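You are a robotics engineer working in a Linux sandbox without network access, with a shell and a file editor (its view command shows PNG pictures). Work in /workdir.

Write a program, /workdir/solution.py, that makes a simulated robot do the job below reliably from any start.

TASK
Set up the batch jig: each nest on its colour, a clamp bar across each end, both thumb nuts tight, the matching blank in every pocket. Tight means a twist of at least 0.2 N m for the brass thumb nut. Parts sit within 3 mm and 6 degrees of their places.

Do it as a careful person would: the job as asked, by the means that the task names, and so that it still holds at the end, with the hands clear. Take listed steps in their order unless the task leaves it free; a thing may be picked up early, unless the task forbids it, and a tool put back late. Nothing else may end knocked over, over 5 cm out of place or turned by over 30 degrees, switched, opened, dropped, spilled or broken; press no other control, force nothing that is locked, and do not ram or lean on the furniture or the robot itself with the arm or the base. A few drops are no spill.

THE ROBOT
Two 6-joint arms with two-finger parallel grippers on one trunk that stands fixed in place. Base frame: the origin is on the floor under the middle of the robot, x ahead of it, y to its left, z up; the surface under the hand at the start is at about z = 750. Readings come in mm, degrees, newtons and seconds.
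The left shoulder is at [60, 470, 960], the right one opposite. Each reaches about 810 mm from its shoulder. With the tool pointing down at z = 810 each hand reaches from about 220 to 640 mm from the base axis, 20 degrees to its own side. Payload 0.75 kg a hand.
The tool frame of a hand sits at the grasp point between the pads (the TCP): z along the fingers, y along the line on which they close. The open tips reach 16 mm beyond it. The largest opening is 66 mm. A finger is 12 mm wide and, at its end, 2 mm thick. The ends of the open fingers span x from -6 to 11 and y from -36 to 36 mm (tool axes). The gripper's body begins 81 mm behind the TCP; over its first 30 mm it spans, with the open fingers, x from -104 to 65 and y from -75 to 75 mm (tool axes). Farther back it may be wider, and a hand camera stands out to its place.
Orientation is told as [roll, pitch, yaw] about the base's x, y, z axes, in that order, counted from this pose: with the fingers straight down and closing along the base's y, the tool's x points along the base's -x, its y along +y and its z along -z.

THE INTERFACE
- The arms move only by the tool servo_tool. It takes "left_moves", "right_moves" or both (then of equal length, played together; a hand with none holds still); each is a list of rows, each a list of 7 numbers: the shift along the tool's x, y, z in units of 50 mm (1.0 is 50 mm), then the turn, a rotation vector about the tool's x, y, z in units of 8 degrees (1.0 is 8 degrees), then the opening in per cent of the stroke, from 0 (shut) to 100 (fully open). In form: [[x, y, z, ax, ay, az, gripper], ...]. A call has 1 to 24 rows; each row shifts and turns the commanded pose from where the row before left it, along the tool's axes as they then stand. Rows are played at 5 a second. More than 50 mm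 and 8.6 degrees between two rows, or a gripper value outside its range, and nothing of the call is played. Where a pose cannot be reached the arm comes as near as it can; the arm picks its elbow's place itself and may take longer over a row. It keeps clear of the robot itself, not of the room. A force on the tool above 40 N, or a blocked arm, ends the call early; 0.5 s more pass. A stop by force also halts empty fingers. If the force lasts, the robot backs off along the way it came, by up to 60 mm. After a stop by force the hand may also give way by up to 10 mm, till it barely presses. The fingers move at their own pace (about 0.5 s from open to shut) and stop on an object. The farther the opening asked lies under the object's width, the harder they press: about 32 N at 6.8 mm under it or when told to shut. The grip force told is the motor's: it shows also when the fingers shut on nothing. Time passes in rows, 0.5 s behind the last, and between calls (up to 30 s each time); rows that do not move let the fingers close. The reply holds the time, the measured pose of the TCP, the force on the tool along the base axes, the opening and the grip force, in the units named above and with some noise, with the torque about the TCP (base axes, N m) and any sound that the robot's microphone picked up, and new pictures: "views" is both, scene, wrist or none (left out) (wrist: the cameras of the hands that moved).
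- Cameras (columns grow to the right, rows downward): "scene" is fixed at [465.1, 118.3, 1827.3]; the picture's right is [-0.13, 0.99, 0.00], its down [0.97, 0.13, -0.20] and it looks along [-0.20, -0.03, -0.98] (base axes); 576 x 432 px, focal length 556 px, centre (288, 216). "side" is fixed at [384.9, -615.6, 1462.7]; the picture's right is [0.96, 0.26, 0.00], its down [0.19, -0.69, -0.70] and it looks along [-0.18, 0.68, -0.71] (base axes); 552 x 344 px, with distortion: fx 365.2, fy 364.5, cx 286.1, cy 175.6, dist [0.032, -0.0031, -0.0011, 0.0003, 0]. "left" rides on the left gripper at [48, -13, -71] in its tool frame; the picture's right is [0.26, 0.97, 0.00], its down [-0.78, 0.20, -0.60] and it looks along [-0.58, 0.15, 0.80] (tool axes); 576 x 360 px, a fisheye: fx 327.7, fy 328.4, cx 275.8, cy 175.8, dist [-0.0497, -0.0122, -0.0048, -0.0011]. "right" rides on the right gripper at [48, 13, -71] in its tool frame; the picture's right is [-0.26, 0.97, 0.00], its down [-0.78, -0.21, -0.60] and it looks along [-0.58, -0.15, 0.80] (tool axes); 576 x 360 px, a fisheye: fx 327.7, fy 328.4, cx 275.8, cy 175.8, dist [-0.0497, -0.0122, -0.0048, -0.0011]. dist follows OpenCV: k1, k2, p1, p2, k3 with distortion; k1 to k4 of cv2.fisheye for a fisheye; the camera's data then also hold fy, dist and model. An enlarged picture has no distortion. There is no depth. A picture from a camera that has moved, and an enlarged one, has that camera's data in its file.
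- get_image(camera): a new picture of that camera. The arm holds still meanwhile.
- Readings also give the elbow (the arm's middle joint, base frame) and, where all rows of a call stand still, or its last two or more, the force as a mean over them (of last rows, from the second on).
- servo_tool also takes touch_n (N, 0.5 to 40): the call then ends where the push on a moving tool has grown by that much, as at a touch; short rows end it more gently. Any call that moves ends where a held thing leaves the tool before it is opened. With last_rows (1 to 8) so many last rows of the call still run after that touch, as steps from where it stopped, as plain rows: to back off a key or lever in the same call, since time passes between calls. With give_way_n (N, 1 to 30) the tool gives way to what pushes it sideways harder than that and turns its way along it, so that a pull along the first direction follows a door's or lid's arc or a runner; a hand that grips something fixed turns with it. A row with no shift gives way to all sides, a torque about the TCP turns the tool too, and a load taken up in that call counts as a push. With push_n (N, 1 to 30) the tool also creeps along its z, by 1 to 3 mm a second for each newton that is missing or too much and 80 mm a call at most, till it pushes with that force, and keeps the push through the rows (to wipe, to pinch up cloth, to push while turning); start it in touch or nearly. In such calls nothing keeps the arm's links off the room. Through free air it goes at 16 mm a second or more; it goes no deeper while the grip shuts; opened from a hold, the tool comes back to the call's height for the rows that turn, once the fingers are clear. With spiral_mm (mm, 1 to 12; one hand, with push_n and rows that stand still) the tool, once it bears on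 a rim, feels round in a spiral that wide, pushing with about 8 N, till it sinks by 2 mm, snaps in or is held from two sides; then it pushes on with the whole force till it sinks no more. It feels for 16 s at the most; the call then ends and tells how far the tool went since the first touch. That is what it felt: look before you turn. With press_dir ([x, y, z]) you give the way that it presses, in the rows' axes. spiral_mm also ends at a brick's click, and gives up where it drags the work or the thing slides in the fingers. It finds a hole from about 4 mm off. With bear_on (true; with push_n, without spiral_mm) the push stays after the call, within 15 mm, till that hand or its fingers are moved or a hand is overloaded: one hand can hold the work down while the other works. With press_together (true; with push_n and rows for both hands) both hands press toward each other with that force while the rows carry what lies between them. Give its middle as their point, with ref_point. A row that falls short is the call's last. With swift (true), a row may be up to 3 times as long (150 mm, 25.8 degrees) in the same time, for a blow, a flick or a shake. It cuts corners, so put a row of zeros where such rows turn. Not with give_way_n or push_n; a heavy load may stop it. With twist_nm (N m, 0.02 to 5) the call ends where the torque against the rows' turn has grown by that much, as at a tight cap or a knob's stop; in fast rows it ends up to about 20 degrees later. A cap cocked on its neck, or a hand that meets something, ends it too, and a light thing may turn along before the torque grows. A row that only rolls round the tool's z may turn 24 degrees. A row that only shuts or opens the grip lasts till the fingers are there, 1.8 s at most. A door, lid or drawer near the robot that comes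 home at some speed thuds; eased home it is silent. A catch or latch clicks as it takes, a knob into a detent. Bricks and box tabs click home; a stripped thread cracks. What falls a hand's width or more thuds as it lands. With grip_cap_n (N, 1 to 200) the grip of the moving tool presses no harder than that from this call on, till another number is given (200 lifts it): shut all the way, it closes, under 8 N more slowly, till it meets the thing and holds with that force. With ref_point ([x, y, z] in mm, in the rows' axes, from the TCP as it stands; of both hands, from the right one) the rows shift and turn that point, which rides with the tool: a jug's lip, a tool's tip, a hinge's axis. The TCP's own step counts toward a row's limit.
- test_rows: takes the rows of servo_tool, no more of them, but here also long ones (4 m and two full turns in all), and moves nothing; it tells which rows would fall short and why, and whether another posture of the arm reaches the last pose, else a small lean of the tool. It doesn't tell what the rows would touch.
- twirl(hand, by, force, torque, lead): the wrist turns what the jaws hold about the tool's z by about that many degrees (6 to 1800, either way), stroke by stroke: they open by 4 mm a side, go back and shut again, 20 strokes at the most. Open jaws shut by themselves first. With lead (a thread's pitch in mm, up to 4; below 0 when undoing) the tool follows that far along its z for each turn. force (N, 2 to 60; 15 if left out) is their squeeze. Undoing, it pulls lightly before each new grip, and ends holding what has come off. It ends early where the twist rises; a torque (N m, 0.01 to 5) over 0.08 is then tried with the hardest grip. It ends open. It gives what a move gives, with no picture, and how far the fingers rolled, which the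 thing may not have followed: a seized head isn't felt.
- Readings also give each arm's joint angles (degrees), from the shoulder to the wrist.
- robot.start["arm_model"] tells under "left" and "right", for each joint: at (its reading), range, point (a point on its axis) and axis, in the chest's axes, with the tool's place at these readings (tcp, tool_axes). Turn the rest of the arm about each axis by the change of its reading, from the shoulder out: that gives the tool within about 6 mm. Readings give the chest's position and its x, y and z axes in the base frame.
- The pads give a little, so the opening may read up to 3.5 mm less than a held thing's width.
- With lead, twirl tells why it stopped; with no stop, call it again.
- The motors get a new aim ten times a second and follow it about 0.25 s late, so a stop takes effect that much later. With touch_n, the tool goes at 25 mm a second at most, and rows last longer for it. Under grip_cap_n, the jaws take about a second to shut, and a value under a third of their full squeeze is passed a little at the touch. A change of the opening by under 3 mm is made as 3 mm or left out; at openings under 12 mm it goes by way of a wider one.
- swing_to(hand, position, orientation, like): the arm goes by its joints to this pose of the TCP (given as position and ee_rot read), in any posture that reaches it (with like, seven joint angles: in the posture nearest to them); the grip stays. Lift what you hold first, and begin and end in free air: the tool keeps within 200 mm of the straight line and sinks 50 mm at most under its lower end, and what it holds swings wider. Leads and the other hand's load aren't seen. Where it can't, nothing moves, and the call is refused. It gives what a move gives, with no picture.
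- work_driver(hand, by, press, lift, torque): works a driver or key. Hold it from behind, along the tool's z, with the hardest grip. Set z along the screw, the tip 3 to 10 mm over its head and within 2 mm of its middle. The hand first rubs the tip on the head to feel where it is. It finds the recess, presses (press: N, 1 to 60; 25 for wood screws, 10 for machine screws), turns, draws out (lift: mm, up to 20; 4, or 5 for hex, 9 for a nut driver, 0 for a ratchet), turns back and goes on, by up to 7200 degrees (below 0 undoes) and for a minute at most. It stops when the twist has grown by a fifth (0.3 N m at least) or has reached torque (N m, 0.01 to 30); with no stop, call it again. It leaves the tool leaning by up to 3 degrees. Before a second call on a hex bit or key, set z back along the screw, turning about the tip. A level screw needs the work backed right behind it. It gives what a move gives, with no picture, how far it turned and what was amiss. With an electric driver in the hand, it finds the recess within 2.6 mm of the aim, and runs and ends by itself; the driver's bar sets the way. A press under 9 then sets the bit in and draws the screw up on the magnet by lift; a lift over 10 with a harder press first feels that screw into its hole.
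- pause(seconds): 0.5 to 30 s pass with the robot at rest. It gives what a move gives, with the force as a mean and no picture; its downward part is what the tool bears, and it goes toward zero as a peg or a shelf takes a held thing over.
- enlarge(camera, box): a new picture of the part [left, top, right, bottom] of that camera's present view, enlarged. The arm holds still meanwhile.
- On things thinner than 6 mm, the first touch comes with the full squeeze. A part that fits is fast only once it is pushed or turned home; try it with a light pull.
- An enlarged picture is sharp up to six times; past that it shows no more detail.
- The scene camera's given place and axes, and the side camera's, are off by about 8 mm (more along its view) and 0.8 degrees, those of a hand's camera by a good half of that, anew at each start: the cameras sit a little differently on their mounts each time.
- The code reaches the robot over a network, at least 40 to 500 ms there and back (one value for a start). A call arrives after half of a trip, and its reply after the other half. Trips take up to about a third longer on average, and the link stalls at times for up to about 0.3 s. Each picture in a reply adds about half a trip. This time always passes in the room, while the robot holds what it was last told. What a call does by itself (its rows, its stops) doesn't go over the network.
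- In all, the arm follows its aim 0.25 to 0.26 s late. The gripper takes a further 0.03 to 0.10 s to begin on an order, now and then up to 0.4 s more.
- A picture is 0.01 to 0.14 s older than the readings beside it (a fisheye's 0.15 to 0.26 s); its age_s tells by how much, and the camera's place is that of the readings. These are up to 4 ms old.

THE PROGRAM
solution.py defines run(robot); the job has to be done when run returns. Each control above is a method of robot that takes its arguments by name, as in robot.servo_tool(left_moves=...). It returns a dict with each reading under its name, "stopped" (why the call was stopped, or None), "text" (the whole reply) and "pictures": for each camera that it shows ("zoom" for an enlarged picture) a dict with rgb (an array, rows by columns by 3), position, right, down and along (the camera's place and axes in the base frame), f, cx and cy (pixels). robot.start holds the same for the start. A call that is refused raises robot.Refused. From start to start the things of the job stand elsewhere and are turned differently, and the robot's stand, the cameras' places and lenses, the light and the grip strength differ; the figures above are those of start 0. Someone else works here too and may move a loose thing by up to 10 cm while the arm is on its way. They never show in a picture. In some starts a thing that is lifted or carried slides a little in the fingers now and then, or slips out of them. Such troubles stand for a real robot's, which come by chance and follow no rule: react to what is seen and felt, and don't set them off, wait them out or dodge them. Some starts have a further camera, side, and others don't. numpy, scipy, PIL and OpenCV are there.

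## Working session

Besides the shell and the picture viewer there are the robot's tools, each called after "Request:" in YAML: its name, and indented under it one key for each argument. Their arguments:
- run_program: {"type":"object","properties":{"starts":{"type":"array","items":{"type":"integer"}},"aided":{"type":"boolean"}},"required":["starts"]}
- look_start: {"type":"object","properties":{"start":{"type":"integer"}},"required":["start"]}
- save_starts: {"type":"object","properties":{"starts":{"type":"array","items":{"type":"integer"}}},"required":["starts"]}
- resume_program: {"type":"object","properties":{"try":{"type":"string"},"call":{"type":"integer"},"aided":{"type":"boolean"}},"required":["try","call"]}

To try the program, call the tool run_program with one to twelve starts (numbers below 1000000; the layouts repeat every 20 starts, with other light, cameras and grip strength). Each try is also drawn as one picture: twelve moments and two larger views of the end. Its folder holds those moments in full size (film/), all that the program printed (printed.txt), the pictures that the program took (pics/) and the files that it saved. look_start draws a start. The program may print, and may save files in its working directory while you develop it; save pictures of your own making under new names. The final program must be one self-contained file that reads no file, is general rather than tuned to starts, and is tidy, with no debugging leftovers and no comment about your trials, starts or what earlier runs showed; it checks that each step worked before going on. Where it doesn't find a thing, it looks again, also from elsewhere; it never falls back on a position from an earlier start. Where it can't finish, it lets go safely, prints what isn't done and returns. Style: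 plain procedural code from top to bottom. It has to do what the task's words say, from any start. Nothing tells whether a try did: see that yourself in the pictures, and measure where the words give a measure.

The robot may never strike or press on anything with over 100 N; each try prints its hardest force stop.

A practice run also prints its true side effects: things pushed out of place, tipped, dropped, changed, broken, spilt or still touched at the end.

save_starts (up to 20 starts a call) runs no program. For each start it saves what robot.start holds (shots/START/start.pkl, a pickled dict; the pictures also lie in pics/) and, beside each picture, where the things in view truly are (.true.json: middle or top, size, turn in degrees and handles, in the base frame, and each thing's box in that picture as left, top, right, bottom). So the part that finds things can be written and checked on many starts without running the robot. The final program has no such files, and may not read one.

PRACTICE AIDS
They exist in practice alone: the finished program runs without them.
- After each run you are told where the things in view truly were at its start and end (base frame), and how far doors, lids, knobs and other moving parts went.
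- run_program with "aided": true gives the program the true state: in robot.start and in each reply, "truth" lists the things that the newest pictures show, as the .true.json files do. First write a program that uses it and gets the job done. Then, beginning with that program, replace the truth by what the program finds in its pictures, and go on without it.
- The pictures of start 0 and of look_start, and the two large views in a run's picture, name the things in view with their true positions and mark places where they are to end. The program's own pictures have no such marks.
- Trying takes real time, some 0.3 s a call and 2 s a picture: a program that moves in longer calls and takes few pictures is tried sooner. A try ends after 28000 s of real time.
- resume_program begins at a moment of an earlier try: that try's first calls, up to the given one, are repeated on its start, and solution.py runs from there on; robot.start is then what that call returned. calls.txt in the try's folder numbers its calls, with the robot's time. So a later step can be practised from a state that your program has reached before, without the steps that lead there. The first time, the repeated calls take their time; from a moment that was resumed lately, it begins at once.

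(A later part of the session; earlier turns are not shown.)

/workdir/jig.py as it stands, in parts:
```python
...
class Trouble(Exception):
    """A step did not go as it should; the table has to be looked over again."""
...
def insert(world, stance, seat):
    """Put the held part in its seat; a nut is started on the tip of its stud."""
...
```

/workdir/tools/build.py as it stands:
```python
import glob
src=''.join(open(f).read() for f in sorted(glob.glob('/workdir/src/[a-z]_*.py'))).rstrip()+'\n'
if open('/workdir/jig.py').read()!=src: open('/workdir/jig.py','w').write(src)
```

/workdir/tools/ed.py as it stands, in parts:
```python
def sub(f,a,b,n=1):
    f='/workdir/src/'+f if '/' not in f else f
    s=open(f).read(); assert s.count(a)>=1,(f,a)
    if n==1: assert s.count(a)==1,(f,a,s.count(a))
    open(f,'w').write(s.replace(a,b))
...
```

```bash
cd /workdir && cat src/g_plan.py src/h_handle.py
```

```text
# ---------------------------------------------------------------- choosing arm and grip

HOVER = 42.0
LEANS = (0, 8, -8, 16, -16, 23, -23, 29, -29, 35, 40)
STEEP = (45, -45, 90, -90, 135, -135, 180, 270, -270)       # for fallen parts; 270: by their ends
SPARE = 14.0    # how much wider than a part the fingers open
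# A hand that is canted sideways tips the part into line as it shuts; a part that is turned
# over with the hand eased off its lean tips the rest of the way as it is set down.
CANTS = [shift(z=2) @ turn('x', angle) for angle in (10, -10)]
EASES = [shift(z=12) @ turn('y', angle) @ shift(z=-12) for angle in (10, -10)]


def grip_pose(name, style, lean, offset):
    """The tool's pose in the frame of a part that it grips, leaning about the closing line.
    A part is taken by its sides; a fallen nest also by the web between two pockets, and a long part
    that stands on edge by its faces. A nut is taken on the tool's axis, the rest in the middle
    of the pads. A hexagon that lies on a flat can only be taken across its corners."""
    if style == 'web':
        return shift(offset) @ turn('z', 90) @ grip_pose(name, 'sides', lean, 0)
    if style == 'faces':
        return inv(KINDS[name].rests[1]) @ shift(z=KINDS[name].width - 8) @ grip_pose(name, 'sides', lean, offset)
    if lean in STEEP:
        height, roll = (KINDS[name].height / 2, 90) if abs(lean) > 180 else (12.5 + 2 * np.cos(np.radians(lean)), 0)
        return (turn('z', 30 * (name == 'hexagon')) @ shift(z=height) @ turn('y', -lean) @ DOWN
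                @ turn('z', roll) @ shift(-PAD, 0, -10.5))
    height = KINDS[name].pinch + 5 * abs(np.sin(np.radians(lean))) + 2 * np.cos(np.radians(lean))
    return (shift(offset if lean >= 0 else -offset, 0, height) @ turn('y', -lean) @ DOWN
            @ shift(0 if name == 'nut' else -PAD, 0, -14))


def grip_keys(name, leans=LEANS, style='sides'):
    offsets = (-23.5, 23.5) if style == 'web' else KINDS[name].offsets
    return [(style, lean, offset) for lean in leans for offset in offsets if style == 'sides' or abs(lean) < 25]


def strain(q):
    """How awkward a posture is: a stretched arm, a straight or a twisted wrist."""
    return ((max(0, 42 - q[2]) / 20) ** 2 + (max(0, q[1] - 60) / 4) ** 2 + (max(0, 40 - abs(q[4])) / 18) ** 2
            + (q[3] / 110) ** 2 + 0.5 * (q[4] < 0) + (q[5] / 450) ** 2 + (max(0, abs(q[5]) - 150) / 15) ** 2)


def stances(world, name, pose, keys, opening, without, lift=0.0, skews=(), spare=0):
    """For each arm and grip, the best way to have the hand on a part that lies at this pose,
    or within spare of it; skews: how the hand may be off the grip, if it has to. A part that
    is held by its faces is put down half tipped over, and falls flat."""
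    maps = [height_map(world, margin, without) for margin in (spare + 2 * (world.doubt < 1), 6, 12)]
    table, edge = {}, shift(y=-KINDS[name].width / 2)
    for arm, (style, lean, offset) in itertools.product(world.arms, keys):
        if norm(shoulder(arm.side)[:2] - pose[:2, 3]) > 645 + 3.5 * abs(lean) + abs(offset):
            continue
        key, grip, options = (arm.name, style, lean, offset), grip_pose(name, style, lean, offset), []
        width = {'web': 22, 'faces': 10}.get(style, KINDS[name].width)
        points, takes = hand_points(width + opening), [grip] + [skew @ grip for skew in skews]
        if style == 'faces' and tilt(pose) < 45:
            takes = [edge @ turn('x', 48) @ inv(edge) @ grip]
        for way, take in itertools.product(alike(name, pose), takes):
            tool = shift(z=lift) @ way @ take
            if tool[2, 2] < -0.6 and abs(tool[2, 1]) < (0.7 if style == 'faces' else 0.45):
                cost = 20 * tool[2, 1] ** 2 + 0.3 * (take is not grip) + 0.5 * (style == 'web')
                options += [(cost + strain(q) + world.doubt * world.dice.random(), way, take, tool, q)
                            for q in postures(arm, tool)
                            if q[1] < 66 - spare / 2 and q[2] > 22 + spare and abs(q[4]) > 14 + spare]
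        for cost, way, take, tool, q in sorted(options, key=lambda option: option[0]):
            if key in table and table[key].cost < cost:
                break
            hand = apply(tool, points)
            high = [h for h in postures(arm, shift(z=HOVER + 18 + 5 * spare) @ tool) if abs(h - q).max() < 45]
            if high and headroom(maps[0], hand) > 0 and (room := off_stand(arm, q, points)) > spare:
                cost += 1.5 * (room < 5) + sum(p for p, m in zip((1.0, 0.3), maps[1:]) if headroom(m, hand) < 0)
                if key not in table or cost < table[key].cost:
                    table[key] = Record(arm=arm, key=key, lean=lean, offset=offset, cost=cost, pose=way, grip=grip,
                                        take=take, joints=q, width=width, gap=width + opening)
    return table


def release_height(world, seat):
    """A nest next to a seated one is let go above it, and slides down its pins."""
    beside = [s for s in world.seats if s.part and 'nest' in s.name and apart(s.pose, seat.pose) < 50]
    return 10.5 if 'nest' in seat.name and beside else seat.entry - 0.5 if seat.name == 'nut' else 0.0


def seat_stances(world, seat):
    strays = [part for part in world.parts if part.name == seat.name and part.astray]
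    return stances(world, seat.name, world.jig.pose @ seat.pose, grip_keys(seat.name), 5, strays,
                   release_height(world, seat))


def part_stances(world, part, pose=None):
    """Stances for a part at another pose, or where it lies; if it is hemmed in, with a narrower opening."""
    name, tipped_over = part.name, part.astray and tilt(part.pose) > 45
    keys, skews = grip_keys(name), CANTS if pose is None and (part.astray or part.pose[0, 3] < STAND_EDGE + 90) else ()
    if tipped_over and name in LONG:
        keys = grip_keys(name, style='faces')
    elif tipped_over:
        keys, skews = grip_keys(name, STEEP), [*skews, *EASES]
    if 'nest' in name and (part.astray or world.doubt):
        keys += grip_keys(name, style='web')
    if pose is not None:
        return stances(world, name, pose, keys, SPARE, [part], skews=skews, spare=3)
    return (stances(world, name, part.pose, keys, SPARE, [part], skews=skews)
            or stances(world, name, part.pose, keys, 5, [part], skews=skews))


def best_move(start, end, care):
    """The cheapest grip that serves at both ends; care weighs the end."""
    moves = [Record(cost=start[key].cost + care * (there.cost + min(abs(there.lean) / 32, 1.3) ** 2
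                                                   + (there.offset / 36) ** 2), start=start[key], end=there)
             for key, there in end.items() if key in start]
    return min(moves, key=lambda move: move.cost, default=Record(cost=np.inf))


def stretch(name, pose):
    """How far the wrist that is worse off has to reach for a part; a hand leans along a long one."""
    leans = (-120, 120) if name in LONG else (0,)
    return max(min(norm((shoulder(side) - apply(pose, np.array([lean, 0, 0])))[:2]) for lean in leans)
               for side in (1, -1))


def free_spots(world, part, count, rest=np.eye(4), beyond=0):
    """Bare places among the job's things, or where such a part lay; those that both arms reach best
    come first. A part on its side may roll, and is kept away from the table's near edge."""
    heights, (low, high), rolls = height_map(world, 12, [part]), world.bounds, 45 < tilt(rest) < 135
    points, spots = outline_points(bodies(part.name, shift(z=0.5) @ rest)), []
    symmetry, low = (360, low + [30, 0]) if rolls else (KINDS[part.name].symmetry, low)
    angles = range(0, symmetry or 1, 45 if symmetry in (90, 360) else 15 if symmetry == 180 else 30)
    places = [(shift(x, y, TABLE) @ turn('z', angle), angle) for angle in angles
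              for x in np.arange(low[0], high[0], 12) for y in np.arange(low[1], high[1], 12)]
    places += [(pose, None) for name, pose in world.vacated if name == part.name and name in LONG]
    for pose, angle in sorted(places, key=lambda place: stretch(part.name, place[0])):
        body = apply(pose, points)
        if ((angle is None or (body[:, :2] > low).all() and (body[:, :2] < high).all())
                and headroom(heights, body) > 0 and stretch(part.name, pose) > beyond
                and all(a != angle or apart(other, pose) > 35 for other, a in spots)):
            spots.append((pose, angle))
            if len(spots) == count:
                break
    return [pose @ rest for pose, _ in spots]


def route(world, part, start, ends, rest=np.eye(4)):
    """The first move of a part on its way to one of the ends, which are (seat, stances):
    straight there, or to a spot on the table from which another grip takes it on."""
    best = min((Record(move=best_move(start, end, 2), part=part, seat=seat) for seat, end in ends),
               key=lambda step: step.move.cost)
    best.cost = best.move.cost
    if best.cost > 3 + 3 * part.astray:
        for spot in free_spots(world, part, 48 if part.astray or KINDS[part.name].height < 20 else 20, rest):
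            between = part_stances(world, part, spot)
            first = best_move(start, between, 0.5)
            cost = 2.5 + first.cost + min(best_move(between, end, 2).cost for _, end in ends)
            if cost < best.cost and norm(to_six(inv(part.pose) @ nearest_alike(part.name, spot, part.pose))) > 12:
                best = Record(cost=cost, move=first, part=part, seat=None)
    return best


def route_to_table(world, part, beyond=0, goal=0):
    """The first move toward lying on a bare place; goal counts the ways to lie, from upright on."""
    rests = KINDS[part.name].rests[goal:goal + 1 + (part.astray and part.name not in LONG)]
    ends = [(None, part_stances(world, part, spot)) for spot in free_spots(world, part, 24, rests[0], beyond)]
    return route(world, part, part_stances(world, part), ends or [(None, {})], rests[-1])


def possible_steps(world, seats):
    """Moves in the order in which they are preferred: to stand a fallen part up again, to fill
    the hardest seat, and to make room where parts pass from one arm to the other."""
    loose = [part for part in world.parts if not part.seat]
    yield from (route_to_table(world, part) for part in loose if part.astray)
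    yield from (route_to_table(world, part, goal=1) for part in loose if part.name == 'nut' and tilt(part.pose) > 135)
    ends = sorted(((seat, seat_stances(world, seat)) for seat in seats),
                  key=lambda end: -best_move(end[1], end[1], 2).cost)
    for seat, end in ends:
        options = [(part, part_stances(world, part)) for part in loose
                   if part.name == seat.name and tilt(part.pose) < 45 and end]
        for part, start in sorted(options, key=lambda option: best_move(option[1], end, 2).cost):
            yield route(world, part, start, [(seat, end)])
    if any(world.doubt > 1 or part_stances(world, part) for part in loose if part.name in [s.name for s in seats]):
        yield from (route_to_table(world, part, 700) for part in sorted(loose, key=lambda p: stretch(p.name, p.pose))
                    if stretch(part.name, part.pose) < 660)


def plan(world, seats):
    for step in possible_steps(world, seats):
        if step.cost < np.inf:
            return step
    raise Trouble('no %s can be found and brought to its place' % seats[0].name)


# ---------------------------------------------------------------- taking and putting down

def locate(world, arm, part):
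    """Find a loose part under the hand; tells whether it still lies where it was thought to.
    A faint one, of the table's own colour, passes if nothing near it looks nearly as likely."""
    view, old, screens = past_hand(arm, hand_view(arm)), part.pose, assembly(world)
    if part.astray:
        found = [judge(view, part.name, shift(x, y) @ old, [3] * 6, screens, 6)
                 for x, y in itertools.product((-5, 0, 5), repeat=2)]
        if part.name in LONG:
            found = [jiggle(view, max(found, key=lambda f: f.evidence), screens, world.dice, 80)]
        found = [come_to_rest(view, f, height_map(world, 0, [part]), screens) for f in found]
    else:
        others = [p for p in world.parts if p is not part and not p.seat]
        play = (3, 3, 1, 0.5, 0.5, 3) if part.name in LONG else (3, 3, 0.7, 0.15, 0.15, 3)
        found = [judge(view, part.name, f.pose @ rest, play) for rest in KINDS[part.name].rests[::2]
                 for f in sightings(view, part.name, old[:2, 3] - 20, old[:2, 3] + 20, 3, others)]
    best = max(found, key=lambda f: f.score, default=None)
    rival = max((f.score for f in found if apart(f.pose, best.pose) > 5), default=1)
    least = 0.42 if part.astray else 0.5 if part.name == 'nut' else np.clip(1.5 * rival, 0.3, 0.42)
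    if not best or best.score < least:
        raise Trouble('the %s is not where it was' % part.name)
    part.pose, part.astray = nearest_alike(part.name, best.pose, old), is_astray(best.pose)
    moved = to_six(inv(old) @ part.pose)
    return norm(moved[:3]) < 8 and norm(moved[3:]) < 10


def overlook(arm, grip):
    """The posture over a grip; a hand that has its camera underneath draws back to see the part."""
    over = raised(arm, grip, HOVER)
    pose = tool_pose(arm, over)
    back = postures(arm, pose @ shift(20, 0, -20)) if pose[2, 0] < -0.55 else []
    return next((q for q in back if abs(q - over).max() < 30 and off_stand(arm, q, hand_points(arm.gap)) > 3), over)


def grips(arm, width, astray=False):
    return (-8 if astray else -3) < arm.gap - width < 4.5


def pick(world, part, stance):
    """Lift a part; gives False, with the hand empty, if it has been moved."""
    arm = stance.arm
    park_arms(world, but=arm)
    set_gap(arm, stance.gap)
    part.pose = stance.pose
    world.misled.append(part.pose)
    travel(world, arm, overlook(arm, stance.joints))
    if not locate(world, arm, part):
        return False
    tool = part.pose @ stance.take
    depth = outline_points(bodies(part.name, part.pose))[:, 2].max() - apply(tool, hand_points(0))[:, 2].min()
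    approach(arm, shift(z=min(depth + 4, 30)) @ tool, 1.3)
    if lower(arm, tool) > 3:
        raise Trouble('something is in the way of the fingers at the %s' % part.name)
    world.handled.add(part.name)
    set_gap(arm, 0)
    if not grips(arm, stance.width, part.astray):
        set_gap(arm, stance.gap)
        raise Trouble('the fingers missed the %s' % part.name)
    miss = (inv(tool) @ tool_pose(arm))[:3, 3] * [1, 0, 1]
    world.misled.pop()
    if not part.astray:
        world.vacated.append((part.name, level(part.pose, TABLE)))
    arm.held, arm.origin = part, stance
    arm.hold = arm.taken = shift(*-miss) @ inv(stance.grip)
    rise(arm, HOVER)
    return True


def measure_hold(world, arm, view):
    """How the part sits in the fingers, unless something on the jig hides it. It has slid or swung
    between the pads only if that explains the picture clearly better than the way it was taken."""
    name, tool = arm.held.name, view.pose @ inv(arm.mount)
    if not grips(arm, arm.origin.width):
        raise Trouble('the %s has slipped' % name)
    if hidden(view, outline_points(bodies(name, tool @ arm.hold)), assembly(world)).mean() > 0.2:
        return

    def attempt(hold, play):
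        return fit(view, bodies(name, tool @ hold), tool @ hold, play, fingers(tool, arm.gap))

    best = attempt(arm.taken, (1, 0.4, 1.5, 0.5, 0.5, 0.5))
    if best.share < 0.8:
        slides = [attempt(shift(PAD + x, 0, 14 + z) @ turn('y', a) @ shift(-PAD, 0, -14) @ arm.taken,
                          (2, 0.5, 2, 0.7, 3, 0.7))
                  for x, z, a in itertools.product((-3, 3), (-3, 1, 5), (-7, 0, 7))]
        gains = [min(1, f.count / (best.count + 1)) * (f.share - 0.3) - (best.share - 0.3) for f in slides]
        if max(gains) > 0.15:
            best = slides[np.argmax(gains)]
            arm.taken = inv(tool) @ best.pose
    if best.share < 0.4:
        raise Trouble('the %s does not show in the fingers' % name)
    arm.hold = inv(tool) @ best.pose


def let_go(arm, spare):
    """Open, and leave the part where it is."""
    part = arm.held
    part.pose, arm.held = tool_pose(arm) @ arm.hold, None
    set_gap(arm, arm.gap + 1 + spare)
    rise(arm, HOVER)


def put_down(world, stance):
    """Set the held part on a bare place; the table straightens one that has swung in the fingers."""
    arm, part, tool = stance.arm, stance.arm.held, stance.pose @ stance.take
    travel(world, arm, raised(arm, stance.joints, HOVER))
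    approach(arm, shift(z=12) @ tool, 3)
    for z in (3, -2, -5):
        if lower(arm, shift(z=z) @ tool) > 1.5:
            break
    if tool_pose(arm)[2, 3] > tool[2, 3] + 11:
        raise Trouble('something lies where the %s was to go' % part.name)
    let_go(arm, SPARE - 4)
    part.astray = tilt(stance.pose) > 45
    part.pose = stance.pose if part.astray else level(part.pose, TABLE)


def set_aside(world, arm):
    """Get rid of the held part, so that it can be taken anew; failing a better spot, where it was."""
    name, key = arm.held.name, arm.origin.key
    options = (stances(world, name, spot, [key[1:]], SPARE, [arm.held]).get(key)
               for rest in KINDS[name].rests for spot in free_spots(world, arm.held, 40, rest))
    park_arms(world, but=arm)
    put_down(world, next(filter(None, options), arm.origin))
```

```bash
cd /workdir && cat src/i_seat.py src/j_job.py
```

```text
# ---------------------------------------------------------------- seating

def sight_jig(world, view):
    seen = find_jig(world, view, 0)
    if seen.share < 0.6:
        seen = max(seen, find_jig(world, view, 20), key=lambda f: f.share)
    if seen.share < 0.45:
        raise Trouble('the jig is not where it was')
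    move_jig(world, seen.pose)


def seat_pose(world, view, seat):
    """Where the seat is by this picture. A pocket goes with its nest, which has some play."""
    sight_jig(world, view)
    pose = world.jig.pose @ seat.pose
    if seat.name not in BLANKS:
        return pose
    nest = next(s for s in world.seats if 'nest' in s.name and abs(s.pose[1, 3] - seat.pose[1, 3]) < 1)
    drawn = world.jig.pose @ nest.pose
    seen = fit(view, bodies(nest.name, drawn), drawn, (0.6, 0.6, 0.3, 0.1, 0.1, 0.4), assembly(world, nest.part), 2)
    return seen.pose @ inv(drawn) @ pose


def aim(world, arm, seat, like):
    """The tool's pose that has the held part in its seat, by a new picture."""
    view = hand_view(arm)
    measure_hold(world, arm, view)
    return nearest_alike(seat.name, seat_pose(world, past_hand(arm, view), seat), like) @ inv(arm.hold)


def sideways(arm, tool):
    """How far the held part's corners are from lying straight over their places."""
    corners = KINDS[arm.held.name].solids[0].corners
    foot = corners[corners[:, 2] <= corners[:, 2].min()]
    return norm((apply(tool_pose(arm) @ arm.hold, foot) - apply(tool @ arm.hold, foot))[:, :2], axis=1).max()


def line_up(world, arm, seat, like, nudge):
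    """Bring the held part to just over its way in; gives the tool's pose in the seat."""
    tolerance, over = 0.7 if seat.name in BLANKS else 1.0, 8 if seat.name == 'nut' else 4.5
    tool = aim(world, arm, seat, like) @ nudge
    for attempt in range(4):
        if tool_pose(arm)[2, 3] < tool[2, 3] + seat.entry + 2:
            rise(arm, 12)
        approach(arm, shift(z=seat.entry + over) @ tool, 1.5 * tolerance)
        tool = aim(world, arm, seat, like) @ nudge
        if sideways(arm, tool) < tolerance * (1 + 0.3 * attempt):
            break
    return tool


def look_in_seat(world, arm, seat, part):
    view = past_hand(arm, hand_view(arm))
    seen = seat_sighting(view, seat, seat_pose(world, view, seat), assembly(world, part))
    if seen.score < 0.4 or not seen.seat:
        raise Trouble('the %s does not sit in its place' % part.name)
    return seen


def feel_for_pocket(arm, tool):
    """Rub a blank that has caught on the rim round till it sinks; gives the tool's new goal."""
    play_rows(arm, [[0.0] * 7] * 3, push_n=4, spiral_mm=3, press_dir=(-tool_pose(arm)[2, :3]).tolist())
    return shift(*(tool_pose(arm) - tool)[:2, 3]) @ tool


def slide_home(arm, seat, tool, rest):
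    """Lower the part step by step; tells whether it got down without catching."""
    steps = np.arange(seat.entry - 4, rest, -4 if seat.name in BLANKS else -8)
    return all(lower(arm, shift(z=z) @ tool) < 2.7 for z in steps) and lower(arm, shift(z=rest - 1.5) @ tool) < 5.2


def twist_home(arm):
    """A seal sits tight in its pocket: press it down while it is turned to and fro."""
    up = tool_pose(arm)[2, :3]
    rows = [[0, 0, 0, *(way * up / 2).tolist(), 0] for way in (1, 1, -1, -1, -1, -1, 1, 1) * 2]
    play_rows(arm, rows, push_n=14, press_dir=(-up).tolist(), ref_point=middle('seal', arm.hold).tolist())


def push_in(arm, seat, tool):
    """Bring a blank down its pocket; gives how high over the bottom it stays."""
    if not slide_home(arm, seat, tool, 0) and lower(arm, shift(z=2) @ tool) > 4.5:
        tool = feel_for_pocket(arm, tool)
        lower(arm, shift(z=2) @ tool)
    if seat.name == 'seal' and tool_pose(arm)[2, 3] < tool[2, 3] + 8.5:
        twist_home(arm)
    return lower(arm, shift(z=-1.5) @ shift(*(tool_pose(arm) - tool)[:2, 3]) @ tool) - 1.5


def rolled(arm, q, roll):
    """The posture with the last joint at this angle, counted in the sense that tightens."""
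    return np.r_[q[:5], roll * arm.side]


def start_nut(world, arm, seat, tool):
    """Set the nut on the tip of its stud and give it a turn. Tells whether it then stands straight
    on the thread; if not, it is turned back, so that it can be lifted off."""
    lower(arm, shift(z=seat.entry + 2) @ tool)
    if lower(arm, shift(z=seat.entry - 3.5) @ tool) < 1:
        lower(arm, shift(z=seat.entry - 6.5) @ tool)
    roll = arm.aim[5] * arm.side
    swing(arm, rolled(arm, arm.aim, min(roll + 45, 170)))
    view = hand_view(arm)
    place = seat_pose(world, past_hand(arm, view), seat)
    seen = max((fit(view, bodies('nut', pose), pose, (1.5, 1.5, 1.5, 3, 3, 0.1), fingers(tool_pose(arm), arm.gap))
                for pose in (place @ shift(z=seat.entry - 1), tool_pose(arm) @ arm.hold)), key=lambda f: f.share)
    lie = inv(place) @ seen.pose
    if norm(lie[:2, 3]) < 1.8 and tilt(lie) < 5:
        return True
    swing(arm, rolled(arm, arm.aim, max(roll - 20, -170)))
    return False


def insert(world, stance, seat):
    """Put the held part in its seat; a nut is started on the tip of its stud."""
    arm, part, rest = stance.arm, stance.arm.held, release_height(world, seat)
    travel(world, arm, raised(arm, stance.joints, HOVER + seat.entry - rest - 6))
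    for x, y in ((0, 0), (0, 0), (0.6, 0.3), (-0.6, -0.3)):
        tool = line_up(world, arm, seat, stance.pose, shift(x, y))
        if part.name == 'nut':
            entered = start_nut(world, arm, seat, tool)
        elif part.name in BLANKS:
            high = push_in(arm, seat, tool)
            entered = high < (7 if part.name == 'seal' else 5)
        else:
            entered = slide_home(arm, seat, tool, rest)
        if entered:
            break
        rise(arm, seat.entry + 10 + tool[2, 3] - tool_pose(arm)[2, 3])
    else:
        raise Trouble('the %s does not go into its place' % part.name)
    let_go(arm, 6)
    seen = look_in_seat(world, arm, seat, part)
    take_seat(world, part, seat)
    if part.name == 'seal':
        seat.done = high < 1.2 and sits_flat(seen)


def sits_flat(seen):
    return seen.lie[2, 3] < 4.5 and tilt(seen.lie) < 2.8


def hover_over(world, seat, opening, leans):
    """Bring the hand that has to lean least over a part on the jig; gives its stance."""
    options = stances(world, seat.name, seat.part.pose, grip_keys(seat.name, leans), opening, [seat.part])
    if not options:
        raise Trouble('no hand reaches the %s on the jig' % seat.name)
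    stance = min(options.values(), key=lambda option: option.cost + abs(option.lean) / 4)
    park_arms(world, but=stance.arm)
    set_gap(stance.arm, stance.gap)
    travel(world, stance.arm, raised(stance.arm, stance.joints, HOVER))
    return stance


def press_seal(world, seat):
    """Take a seal that may stand high or askew in its pocket anew, and twist it home."""
    stance = hover_over(world, seat, 9, LEANS)
    arm = stance.arm
    seen = look_in_seat(world, arm, seat, seat.part)
    for _ in range(3):
        pocket = nearest_alike('seal', seen.pose @ inv(seen.lie), stance.pose)
        tool = shift(z=max(seen.lie[2, 3], 0) + 1) @ pocket @ stance.grip
        approach(arm, shift(z=16) @ tool, 1.3)
        if lower(arm, tool) > 4:
            raise Trouble('something is in the way of the fingers at the seal')
        set_gap(arm, 0)
        arm.hold = inv(stance.grip)
        twist_home(arm)
        set_gap(arm, stance.gap)
        rise(arm, HOVER)
        seen = look_in_seat(world, arm, seat, seat.part)
        if sits_flat(seen):
            break
    if seen.lie[2, 3] > 6 or tilt(seen.lie) > 5.5:
        raise Trouble('the seal does not go home')
    seat.done = True


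# ---------------------------------------------------------------- tightening

PITCH = 1.25
TIGHT = 0.3    # N m as read, which includes the friction of the wrist


def free_rolls(world, stance, nut):
    """The longest stretch through which the hand can roll on the nut."""
    arm, heights = stance.arm, height_map(world, 3, [nut])
    points, runs = hand_points(KINDS['nut'].width + SPARE), [[]]
    for roll in range(-160, 161, 10):
        tool = shift(z=-7) @ tool_pose(arm, rolled(arm, stance.joints, roll))
        if abs(tool[2, 1]) < 0.2 and headroom(heights, apply(tool, points)) > 0:
            runs[-1].append(roll)
        else:
            runs.append([])
    longest = max(runs, key=len)
    if len(longest) < 4:
        raise Trouble('there is no room to turn the nut')
    return longest[0], longest[-1]


def take_nut(arm, goal, roll):
    """Open, roll back, come onto the nut again if the hand has strayed, and shut."""
    set_gap(arm, KINDS['nut'].width + SPARE)
    swing(arm, rolled(arm, arm.joints + arm.sag, roll))
    if norm((tool_pose(arm) - tool_pose(arm, goal))[:3, 3] * [1, 1, 0.7]) > 1.8:
        approach(arm, tool_pose(arm, rolled(arm, goal, roll)))
        swing(arm, arm.joints + arm.sag)
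    set_gap(arm, 0)
    if not grips(arm, KINDS['nut'].width):
        raise Trouble('the fingers missed the nut on its stud')


def twist(arm):
    return -arm.moment @ tool_pose(arm)[:3, 2]


def wrench(arm):
    """Turn on in small steps, till the twist is well over TIGHT or the pads slip; gives the hardest."""
    start, twists = arm.aim, [0.0]
    while (len(twists) < 12 and sum(t > TIGHT for t in twists) < 4 and max(twists) < 1.5 * TIGHT
           and grips(arm, KINDS['nut'].width)):
        swing(arm, rolled(arm, start, start[5] * arm.side + 3.5 * len(twists)))
        twists.append(twist(arm))
    return max(twists)


def tighten(world, seat):
    """Run the nut down stroke by stroke, then twist it tight. A hand that has to lean to reach
    the nut rubs on it as it rolls, so more twist is needed to tell that the nut is down."""
    nut, stance = seat.part, hover_over(world, seat, SPARE, range(-21, 22, 3))
    arm, (first, last) = stance.arm, free_rolls(world, stance, nut)
    height = np.clip(look_in_seat(world, arm, seat, nut).lie[2, 3], 0, seat.entry)
    home = nearest_alike('nut', world.jig.pose @ seat.pose, stance.pose) @ stance.grip
    count, snug = int(np.ceil((last - first) / 13.4)), 0.15 + abs(stance.lean) / 150
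    turned, twists = 0.0, [0.0]
    while twists[-1] < TIGHT and sum(t > 0.8 * TIGHT for t in twists) < 3:
        if turned > 10 * 360 or len(twists) > 12:
            raise Trouble('the nut does not get tight')
        goal = posture(arm, shift(z=max(height - PITCH * turned / 360, 0)) @ home, stance.joints)
        if twists[-1] < 0.15:
            take_nut(arm, goal, first)
            stopped = play_rows(arm, [[0, 0, 0, 0, 0, (last - first) / count / 8, 0]] * count, twist_nm=snug)
            turned += arm.joints[5] * arm.side - first
            if not stopped and twist(arm) < snug + 0.05:
                continue
        take_nut(arm, goal, (first + last) / 2 - 15)
        twists.append(wrench(arm))
    set_gap(arm, KINDS['nut'].width + SPARE)
    rise(arm, HOVER)
    travel(world, arm, raised(arm, stance.joints, HOVER))
    if look_in_seat(world, arm, seat, nut).lie[2, 3] > 4.7:
        raise Trouble('the nut binds before it is down on the bar')
    nut.pose, seat.done = world.jig.pose @ seat.pose, True


# ---------------------------------------------------------------- the job

def work(world):
    """Fill the seats in their order."""
    while not all(seat.done for seat in world.seats):
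        waiting = [seat for seat in world.seats if not seat.done]
        waiting = [seat for seat in waiting if seat.stage == waiting[0].stage]
        begun = [seat for seat in waiting if seat.part]
        if begun:
            (tighten if begun[0].name == 'nut' else press_seal)(world, begun[0])
            continue
        step = plan(world, waiting)
        world.moves += 1
        if world.moves > 70:
            raise Trouble('the parts do not get to their places')
        if not pick(world, step.part, step.move.start):
            continue
        if step.seat:
            insert(world, step.move.end, step.seat)
        else:
            put_down(world, step.move.end)


def inspect(world):
    """Look the filled jig over from above; a blank that does not show has to be found again."""
    spot = world.jig.pose[:3, 3]
    arm = min(world.arms, key=lambda arm: norm(shoulder(arm.side) - spot))
    doubted = [seat for seat in world.seats if seat.name in BLANKS]
    park_arms(world, but=arm)
    set_gap(arm, 70)
    for q in viewing_postures(world, arm, spot, 3):
        travel(world, arm, q, 45)
        view = past_hand(arm, hand_view(arm))
        sight_jig(world, view)
        seen = [seat_sighting(view, seat, seat.part.pose, assembly(world, seat.part)) for seat in doubted]
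        doubted = [seat for seat, f in zip(doubted, seen) if f.score < 0.4 or not f.seat]
        if not doubted:
            return
    for seat in doubted:
        seat.part.seat, seat.part, seat.done = None, None, False
    raise Trouble('the %s has left its pocket' % doubted[0].name)


def clear_hands(world):
    """Lift the hands away from whatever they were at, and note what has slipped from them."""
    for arm in world.arms:
        command(arm, world.robot.pause, seconds=0.5)
        low = tool_pose(arm)[2, 3] < TABLE + 90
        if arm.held and not grips(arm, arm.origin.width, arm.held.astray):
            arm.held.pose, arm.held = tool_pose(arm) @ arm.hold, None
        elif low and not arm.held and arm.gap < 30:
            set_gap(arm, arm.gap + 8)
        if low:
            rise(arm, HOVER)


def empty_hands(world):
    for arm in world.arms:
        if arm.held:
            set_aside(world, arm)


def tidy_up(world, *steps):
    for step in steps:
        try:
            step(world)
        except Trouble as reason:
            print('While tidying up:', reason)


def finish(world):
    """Work through the job. After a setback the hands are freed and the table is looked over
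    again, with more doubt and other choices each time that it comes at the same step."""
    setbacks = []
    while setbacks.count(sum(seat.done for seat in world.seats)) < 10 and len(setbacks) < 30:
        try:
            tidy_up(world, clear_hands, empty_hands, clear_hands)
            survey(world)
            empty_hands(world)
            work(world)
            inspect(world)
            break
        except Trouble as reason:
            print('Looking again:', reason)
            setbacks.append(sum(seat.done for seat in world.seats))
            world.doubt = min(0.3 * setbacks.count(setbacks[-1]), 1.5)
    tidy_up(world, clear_hands, empty_hands, park_arms)
    undone = [seat.name for seat in world.seats if not seat.done]
    print('Not done: ' + ', '.join(undone) if undone else 'The jig is set up.')


def run(robot):
    world = Record(robot=robot, arms=[make_arm(robot, 'left', -1), make_arm(robot, 'right', 1)],
                   jig=None, parts=[], seats=make_seats(), first_view=None, bounds=None, overhang=0,
                   handled=set(), vacated=[], misled=[], moves=0, doubt=0, dice=np.random.default_rng(0))
    finish(world)
```

```bash
cd /workdir && python - <<'E'
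import sys; sys.path.insert(0,'tools')
from ed import sub
sub('src/g_plan.py', """            return step
    raise Trouble('no %s can be found""", """            return step
    world.misled += [part.pose for part in world.parts if part.astray]
    raise Trouble('no %s can be found""")
E
python tools/build.py; awk 'length>120' jig.py; python - <<'E'
import ast,re
s=open('/workdir/jig.py').read()
t=ast.parse(s)
for n in t.body:
    if isinstance(n,ast.FunctionDef):
        c=len(re.findall(r'\b'+n.name+r'\b',s))
        if c<2: print('unused',n.name)
    if isinstance(n,ast.Assign):
        for x in ast.walk(n.targets[0]):
            if isinstance(x,ast.Name) and len(re.findall(r'\b'+x.id+r'\b',s))<2: print('unused',x.id)
E
python -m pyflakes jig.py 2>&1 | head; cat dev_solution.py; cat tools/wrap.py | head -80; ls tools | tr '\n' ' '; ls runs | tail -3
```

```text
unused run
python3.13: No module named pyflakes
import sys
sys.path.insert(0, '/workdir/tools')
from wrap import run
"""Development wrapper: runs jig.py with logging."""
import sys, os, pickle, time, traceback, types, copy, json
import numpy as np, cv2
np.set_printoptions(precision=2, suppress=True, linewidth=200)
SRC = open('/workdir/jig.py').read()
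J = types.ModuleType('jig'); sys.modules['jig'] = J
exec(compile(SRC, 'jig.py', 'exec'), J.__dict__)
NAMES={'jig plate':'jig','red nest':'red nest','green nest':'green nest','blue nest':'blue nest','clamp bar':'bar','brass thumb nut':'nut','brass seal':'seal','copper hexagon':'hexagon','aluminium cube':'cube'}
S = types.SimpleNamespace(n=0, last=None, world=None, truth=[], depth=0, calls=[], quiet=0, fits=[], all_fits=[])
OUT = open('log.txt', 'w')
def log(*a, show=False):
    t = '%4d %6.1f %s%s' % (S.n, S.last.get('clock', 0), '  ' * S.depth, ' '.join(str(x) for x in a))
    OUT.write(t + '\n'); OUT.flush()
    if show: print(t)
class Proxy:
    def __init__(s, robot): s._r = robot; s.start = robot.start; s.Refused = robot.Refused
    def __getattr__(s, name):
        f = getattr(s._r, name)
        def call(**k):
            t0 = time.time()
            try: r = f(**k)
            except s.Refused as e:
                log('REFUSED', name, {a: np.round(b, 1).tolist() if isinstance(b, list) else b for a, b in k.items()}, str(e)[:200]); raise
            S.n += 1; S.last = dict(S.last, **r); r['real'] = time.time() - t0
            if r.get('pictures') and 'truth' in r: S.truth = r['truth']
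            S.calls.append((S.n, name, k, {a: b for a, b in r.items() if a != 'pictures'}))
            if r.get('stopped'): log('STOPPED', name, r['stopped'][:160])
            for line in r.get('text', '').split('\n'):
                if 'sound' in line.lower() or 'heard' in line.lower(): log('SOUND', line[:200])
            return r
        return call
def snapshot(world):
    robots = world.robot; world.robot = None
    for a in world.arms: a.robot = None
    first = getattr(world, 'first_view', None); world.first_view = None
    data = pickle.dumps(world); world.first_view = first
    world.robot = robots
    for a in world.arms: a.robot = robots
    return data
def true_near(name, pose):
    c = [t for t in S.truth if NAMES.get(t['name']) == name]
    if not c: return ''
    t = min(c, key=lambda t: np.hypot(*(np.array(t['centre'][:2]) - pose[:2, 3])))
    return 'true %s z%s yaw %s tilt %s' % (t['centre'][:2], t['foot_top_z'][0], t['yaw'], t['tilt'])
def P(pose): return '%s h%.1f t%.1f' % (pose[:3, 3].round(1), J.heading(pose), J.tilt(pose))
def hook(name, before=None, after=None):
    if not hasattr(J, name): return
    f = getattr(J, name)
    def g(*a, **k):
        n0, t0 = S.n, time.process_time()
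        if before:
            m = before(*a, **k)
            if m: log(name, m)
        S.depth += 1
        try: r = f(*a, **k)
        except J.Trouble as e:
            if not getattr(e, 'told', 0): e.told = 1; log('TROUBLE in', name, ':', e)
            raise
        finally: S.depth -= 1
        if after:
            m = after(r, *a, **k)
            if m: log(name, '->', m, '(%d calls %.1fs)' % (S.n - n0, time.process_time() - t0) if S.n - n0 > 8 or time.process_time() - t0 > 1.5 else '')
        return r
    setattr(J, name, g)
os.makedirs('views', exist_ok=True); os.makedirs('ck', exist_ok=True)
def save_view(r, arm=None, *a, **k):
    if S.world is None: return
    if isinstance(arm, Proxy): arm = None
    pic = S.last['pictures']; pic = dict(pic[list(pic)[0]] if len(pic) == 1 or not hasattr(arm, 'name') else pic[arm.name])
    if not hasattr(arm, 'name'): pic = dict(rgb=np.clip(r.rgb, 0, 255).astype(np.uint8), scene=dict(vars(r), rgb=None, clear=None))
    pic['rgb'] = cv2.imencode('.png', pic['rgb'])[1]
    pickle.dump(dict(pic=pic, arm=getattr(arm, 'name', None), world=snapshot(S.world), truth=S.truth, pose=r.pose), open('views/%04d.pkl' % S.n, 'wb'))
def checkpoint(world, *a, **k):
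    S.world = world
    open('ck/%04d.pkl' % S.n, 'wb').write(snapshot(world))
    return ' '
def lean_of(st): return '%s%s q %s' % (st.key, ' cant' if abs(st.take - st.grip).max() > .01 else '', st.joints.round())
def install():
    hook('hand_view', after=save_view); hook('scene_view', after=save_view)
    hook('survey', checkpoint, lambda r, w: 'jig %s %s\n' % (P(w.jig.pose), true_near('jig', w.jig.pose)) + '\n'.join('      %s %s' % (p.name, P(p.pose)) for p in w.parts if not p.seat))
__pycache__ an1.py an10.py an11.py an12.py an13.py an14.py an15.py an16.py an17.py an18.py an19.py an2.py an20.py an21.py an22.py an23.py an24.py an25.py an26.py an27.py an28.py an29.py an3.py an30.py an31.py an32.py an33.py an34.py an35.py an36.py an37.py an38.py an39.py an4.py an40.py an41.py an42.py an43.py an44.py an45.py an46.py an47.py an48.py an49.py an5.py an50.py an51.py an52.py an53.py an54.py an55.py an56.py an57.py an58.py an59.py an6.py an60.py an61.py an62.py an63.py an64.py an65.py an66.py an67.py an68.py an69.py an7.py an70.py an71.py an72.py an73.py an74.py an75.py an76.py an77.py an78.py an79.py an8.py an80.py an81.py an82.py an83.py an84.py an85.py an86.py an87.py an88.py an89.py an9.py an90.py an91.py an92.py an93.py an94.py an95.py an96.py an97.py an98.py an99.py build.py calls.py common.py dv.py ed.py endstate.py fixpk.py layouts.py meas.py mont.py plot.py seg.sh sheet.py times.py wrap.py 040_start2
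040_start5
040_start7
```

```bash
cd /workdir && cp -r src dev/src_041 && cp jig.py dev/jig_041.py && cp jig.py solution.py && python -c "
import importlib.util as u
s=u.spec_from_file_location('s','solution.py');m=u.module_from_spec(s);s.loader.exec_module(m);print('ok')" && cat tools/endstate.py
```

```text
ok
from dv import *
# last true state of every part against its seat
for run in sys.argv[1:]:
    C=pickle.load(open(rundir(run)+'/calls.pkl','rb')); seats=make_seats(); last={}; jig=None
    for n,name,k,r in C:
        for t in r.get('truth',[]) or []:
            nm=NAMES.get(t['name'])
            if nm=='jig': jig=shift(*t['centre'][:2],750)@turn('z',t['yaw'])
            elif nm and jig is not None and n>len(C)-12:
                s=min((s for s in seats if s.name==nm),key=lambda s:norm((jig@s.pose)[:2,3]-t['centre'][:2]))
                p=jig@s.pose; last[id(s)]=(nm,round(norm(p[:2,3]-t['centre'][:2]),1),t['centre'][2]-p[2,3]-KINDS[nm].height/2,t['tilt'])
    print(run,len(last),'max xy',max(v[1] for v in last.values()),[v for v in last.values() if v[3]>1 or abs(v[2])>0.6])
```

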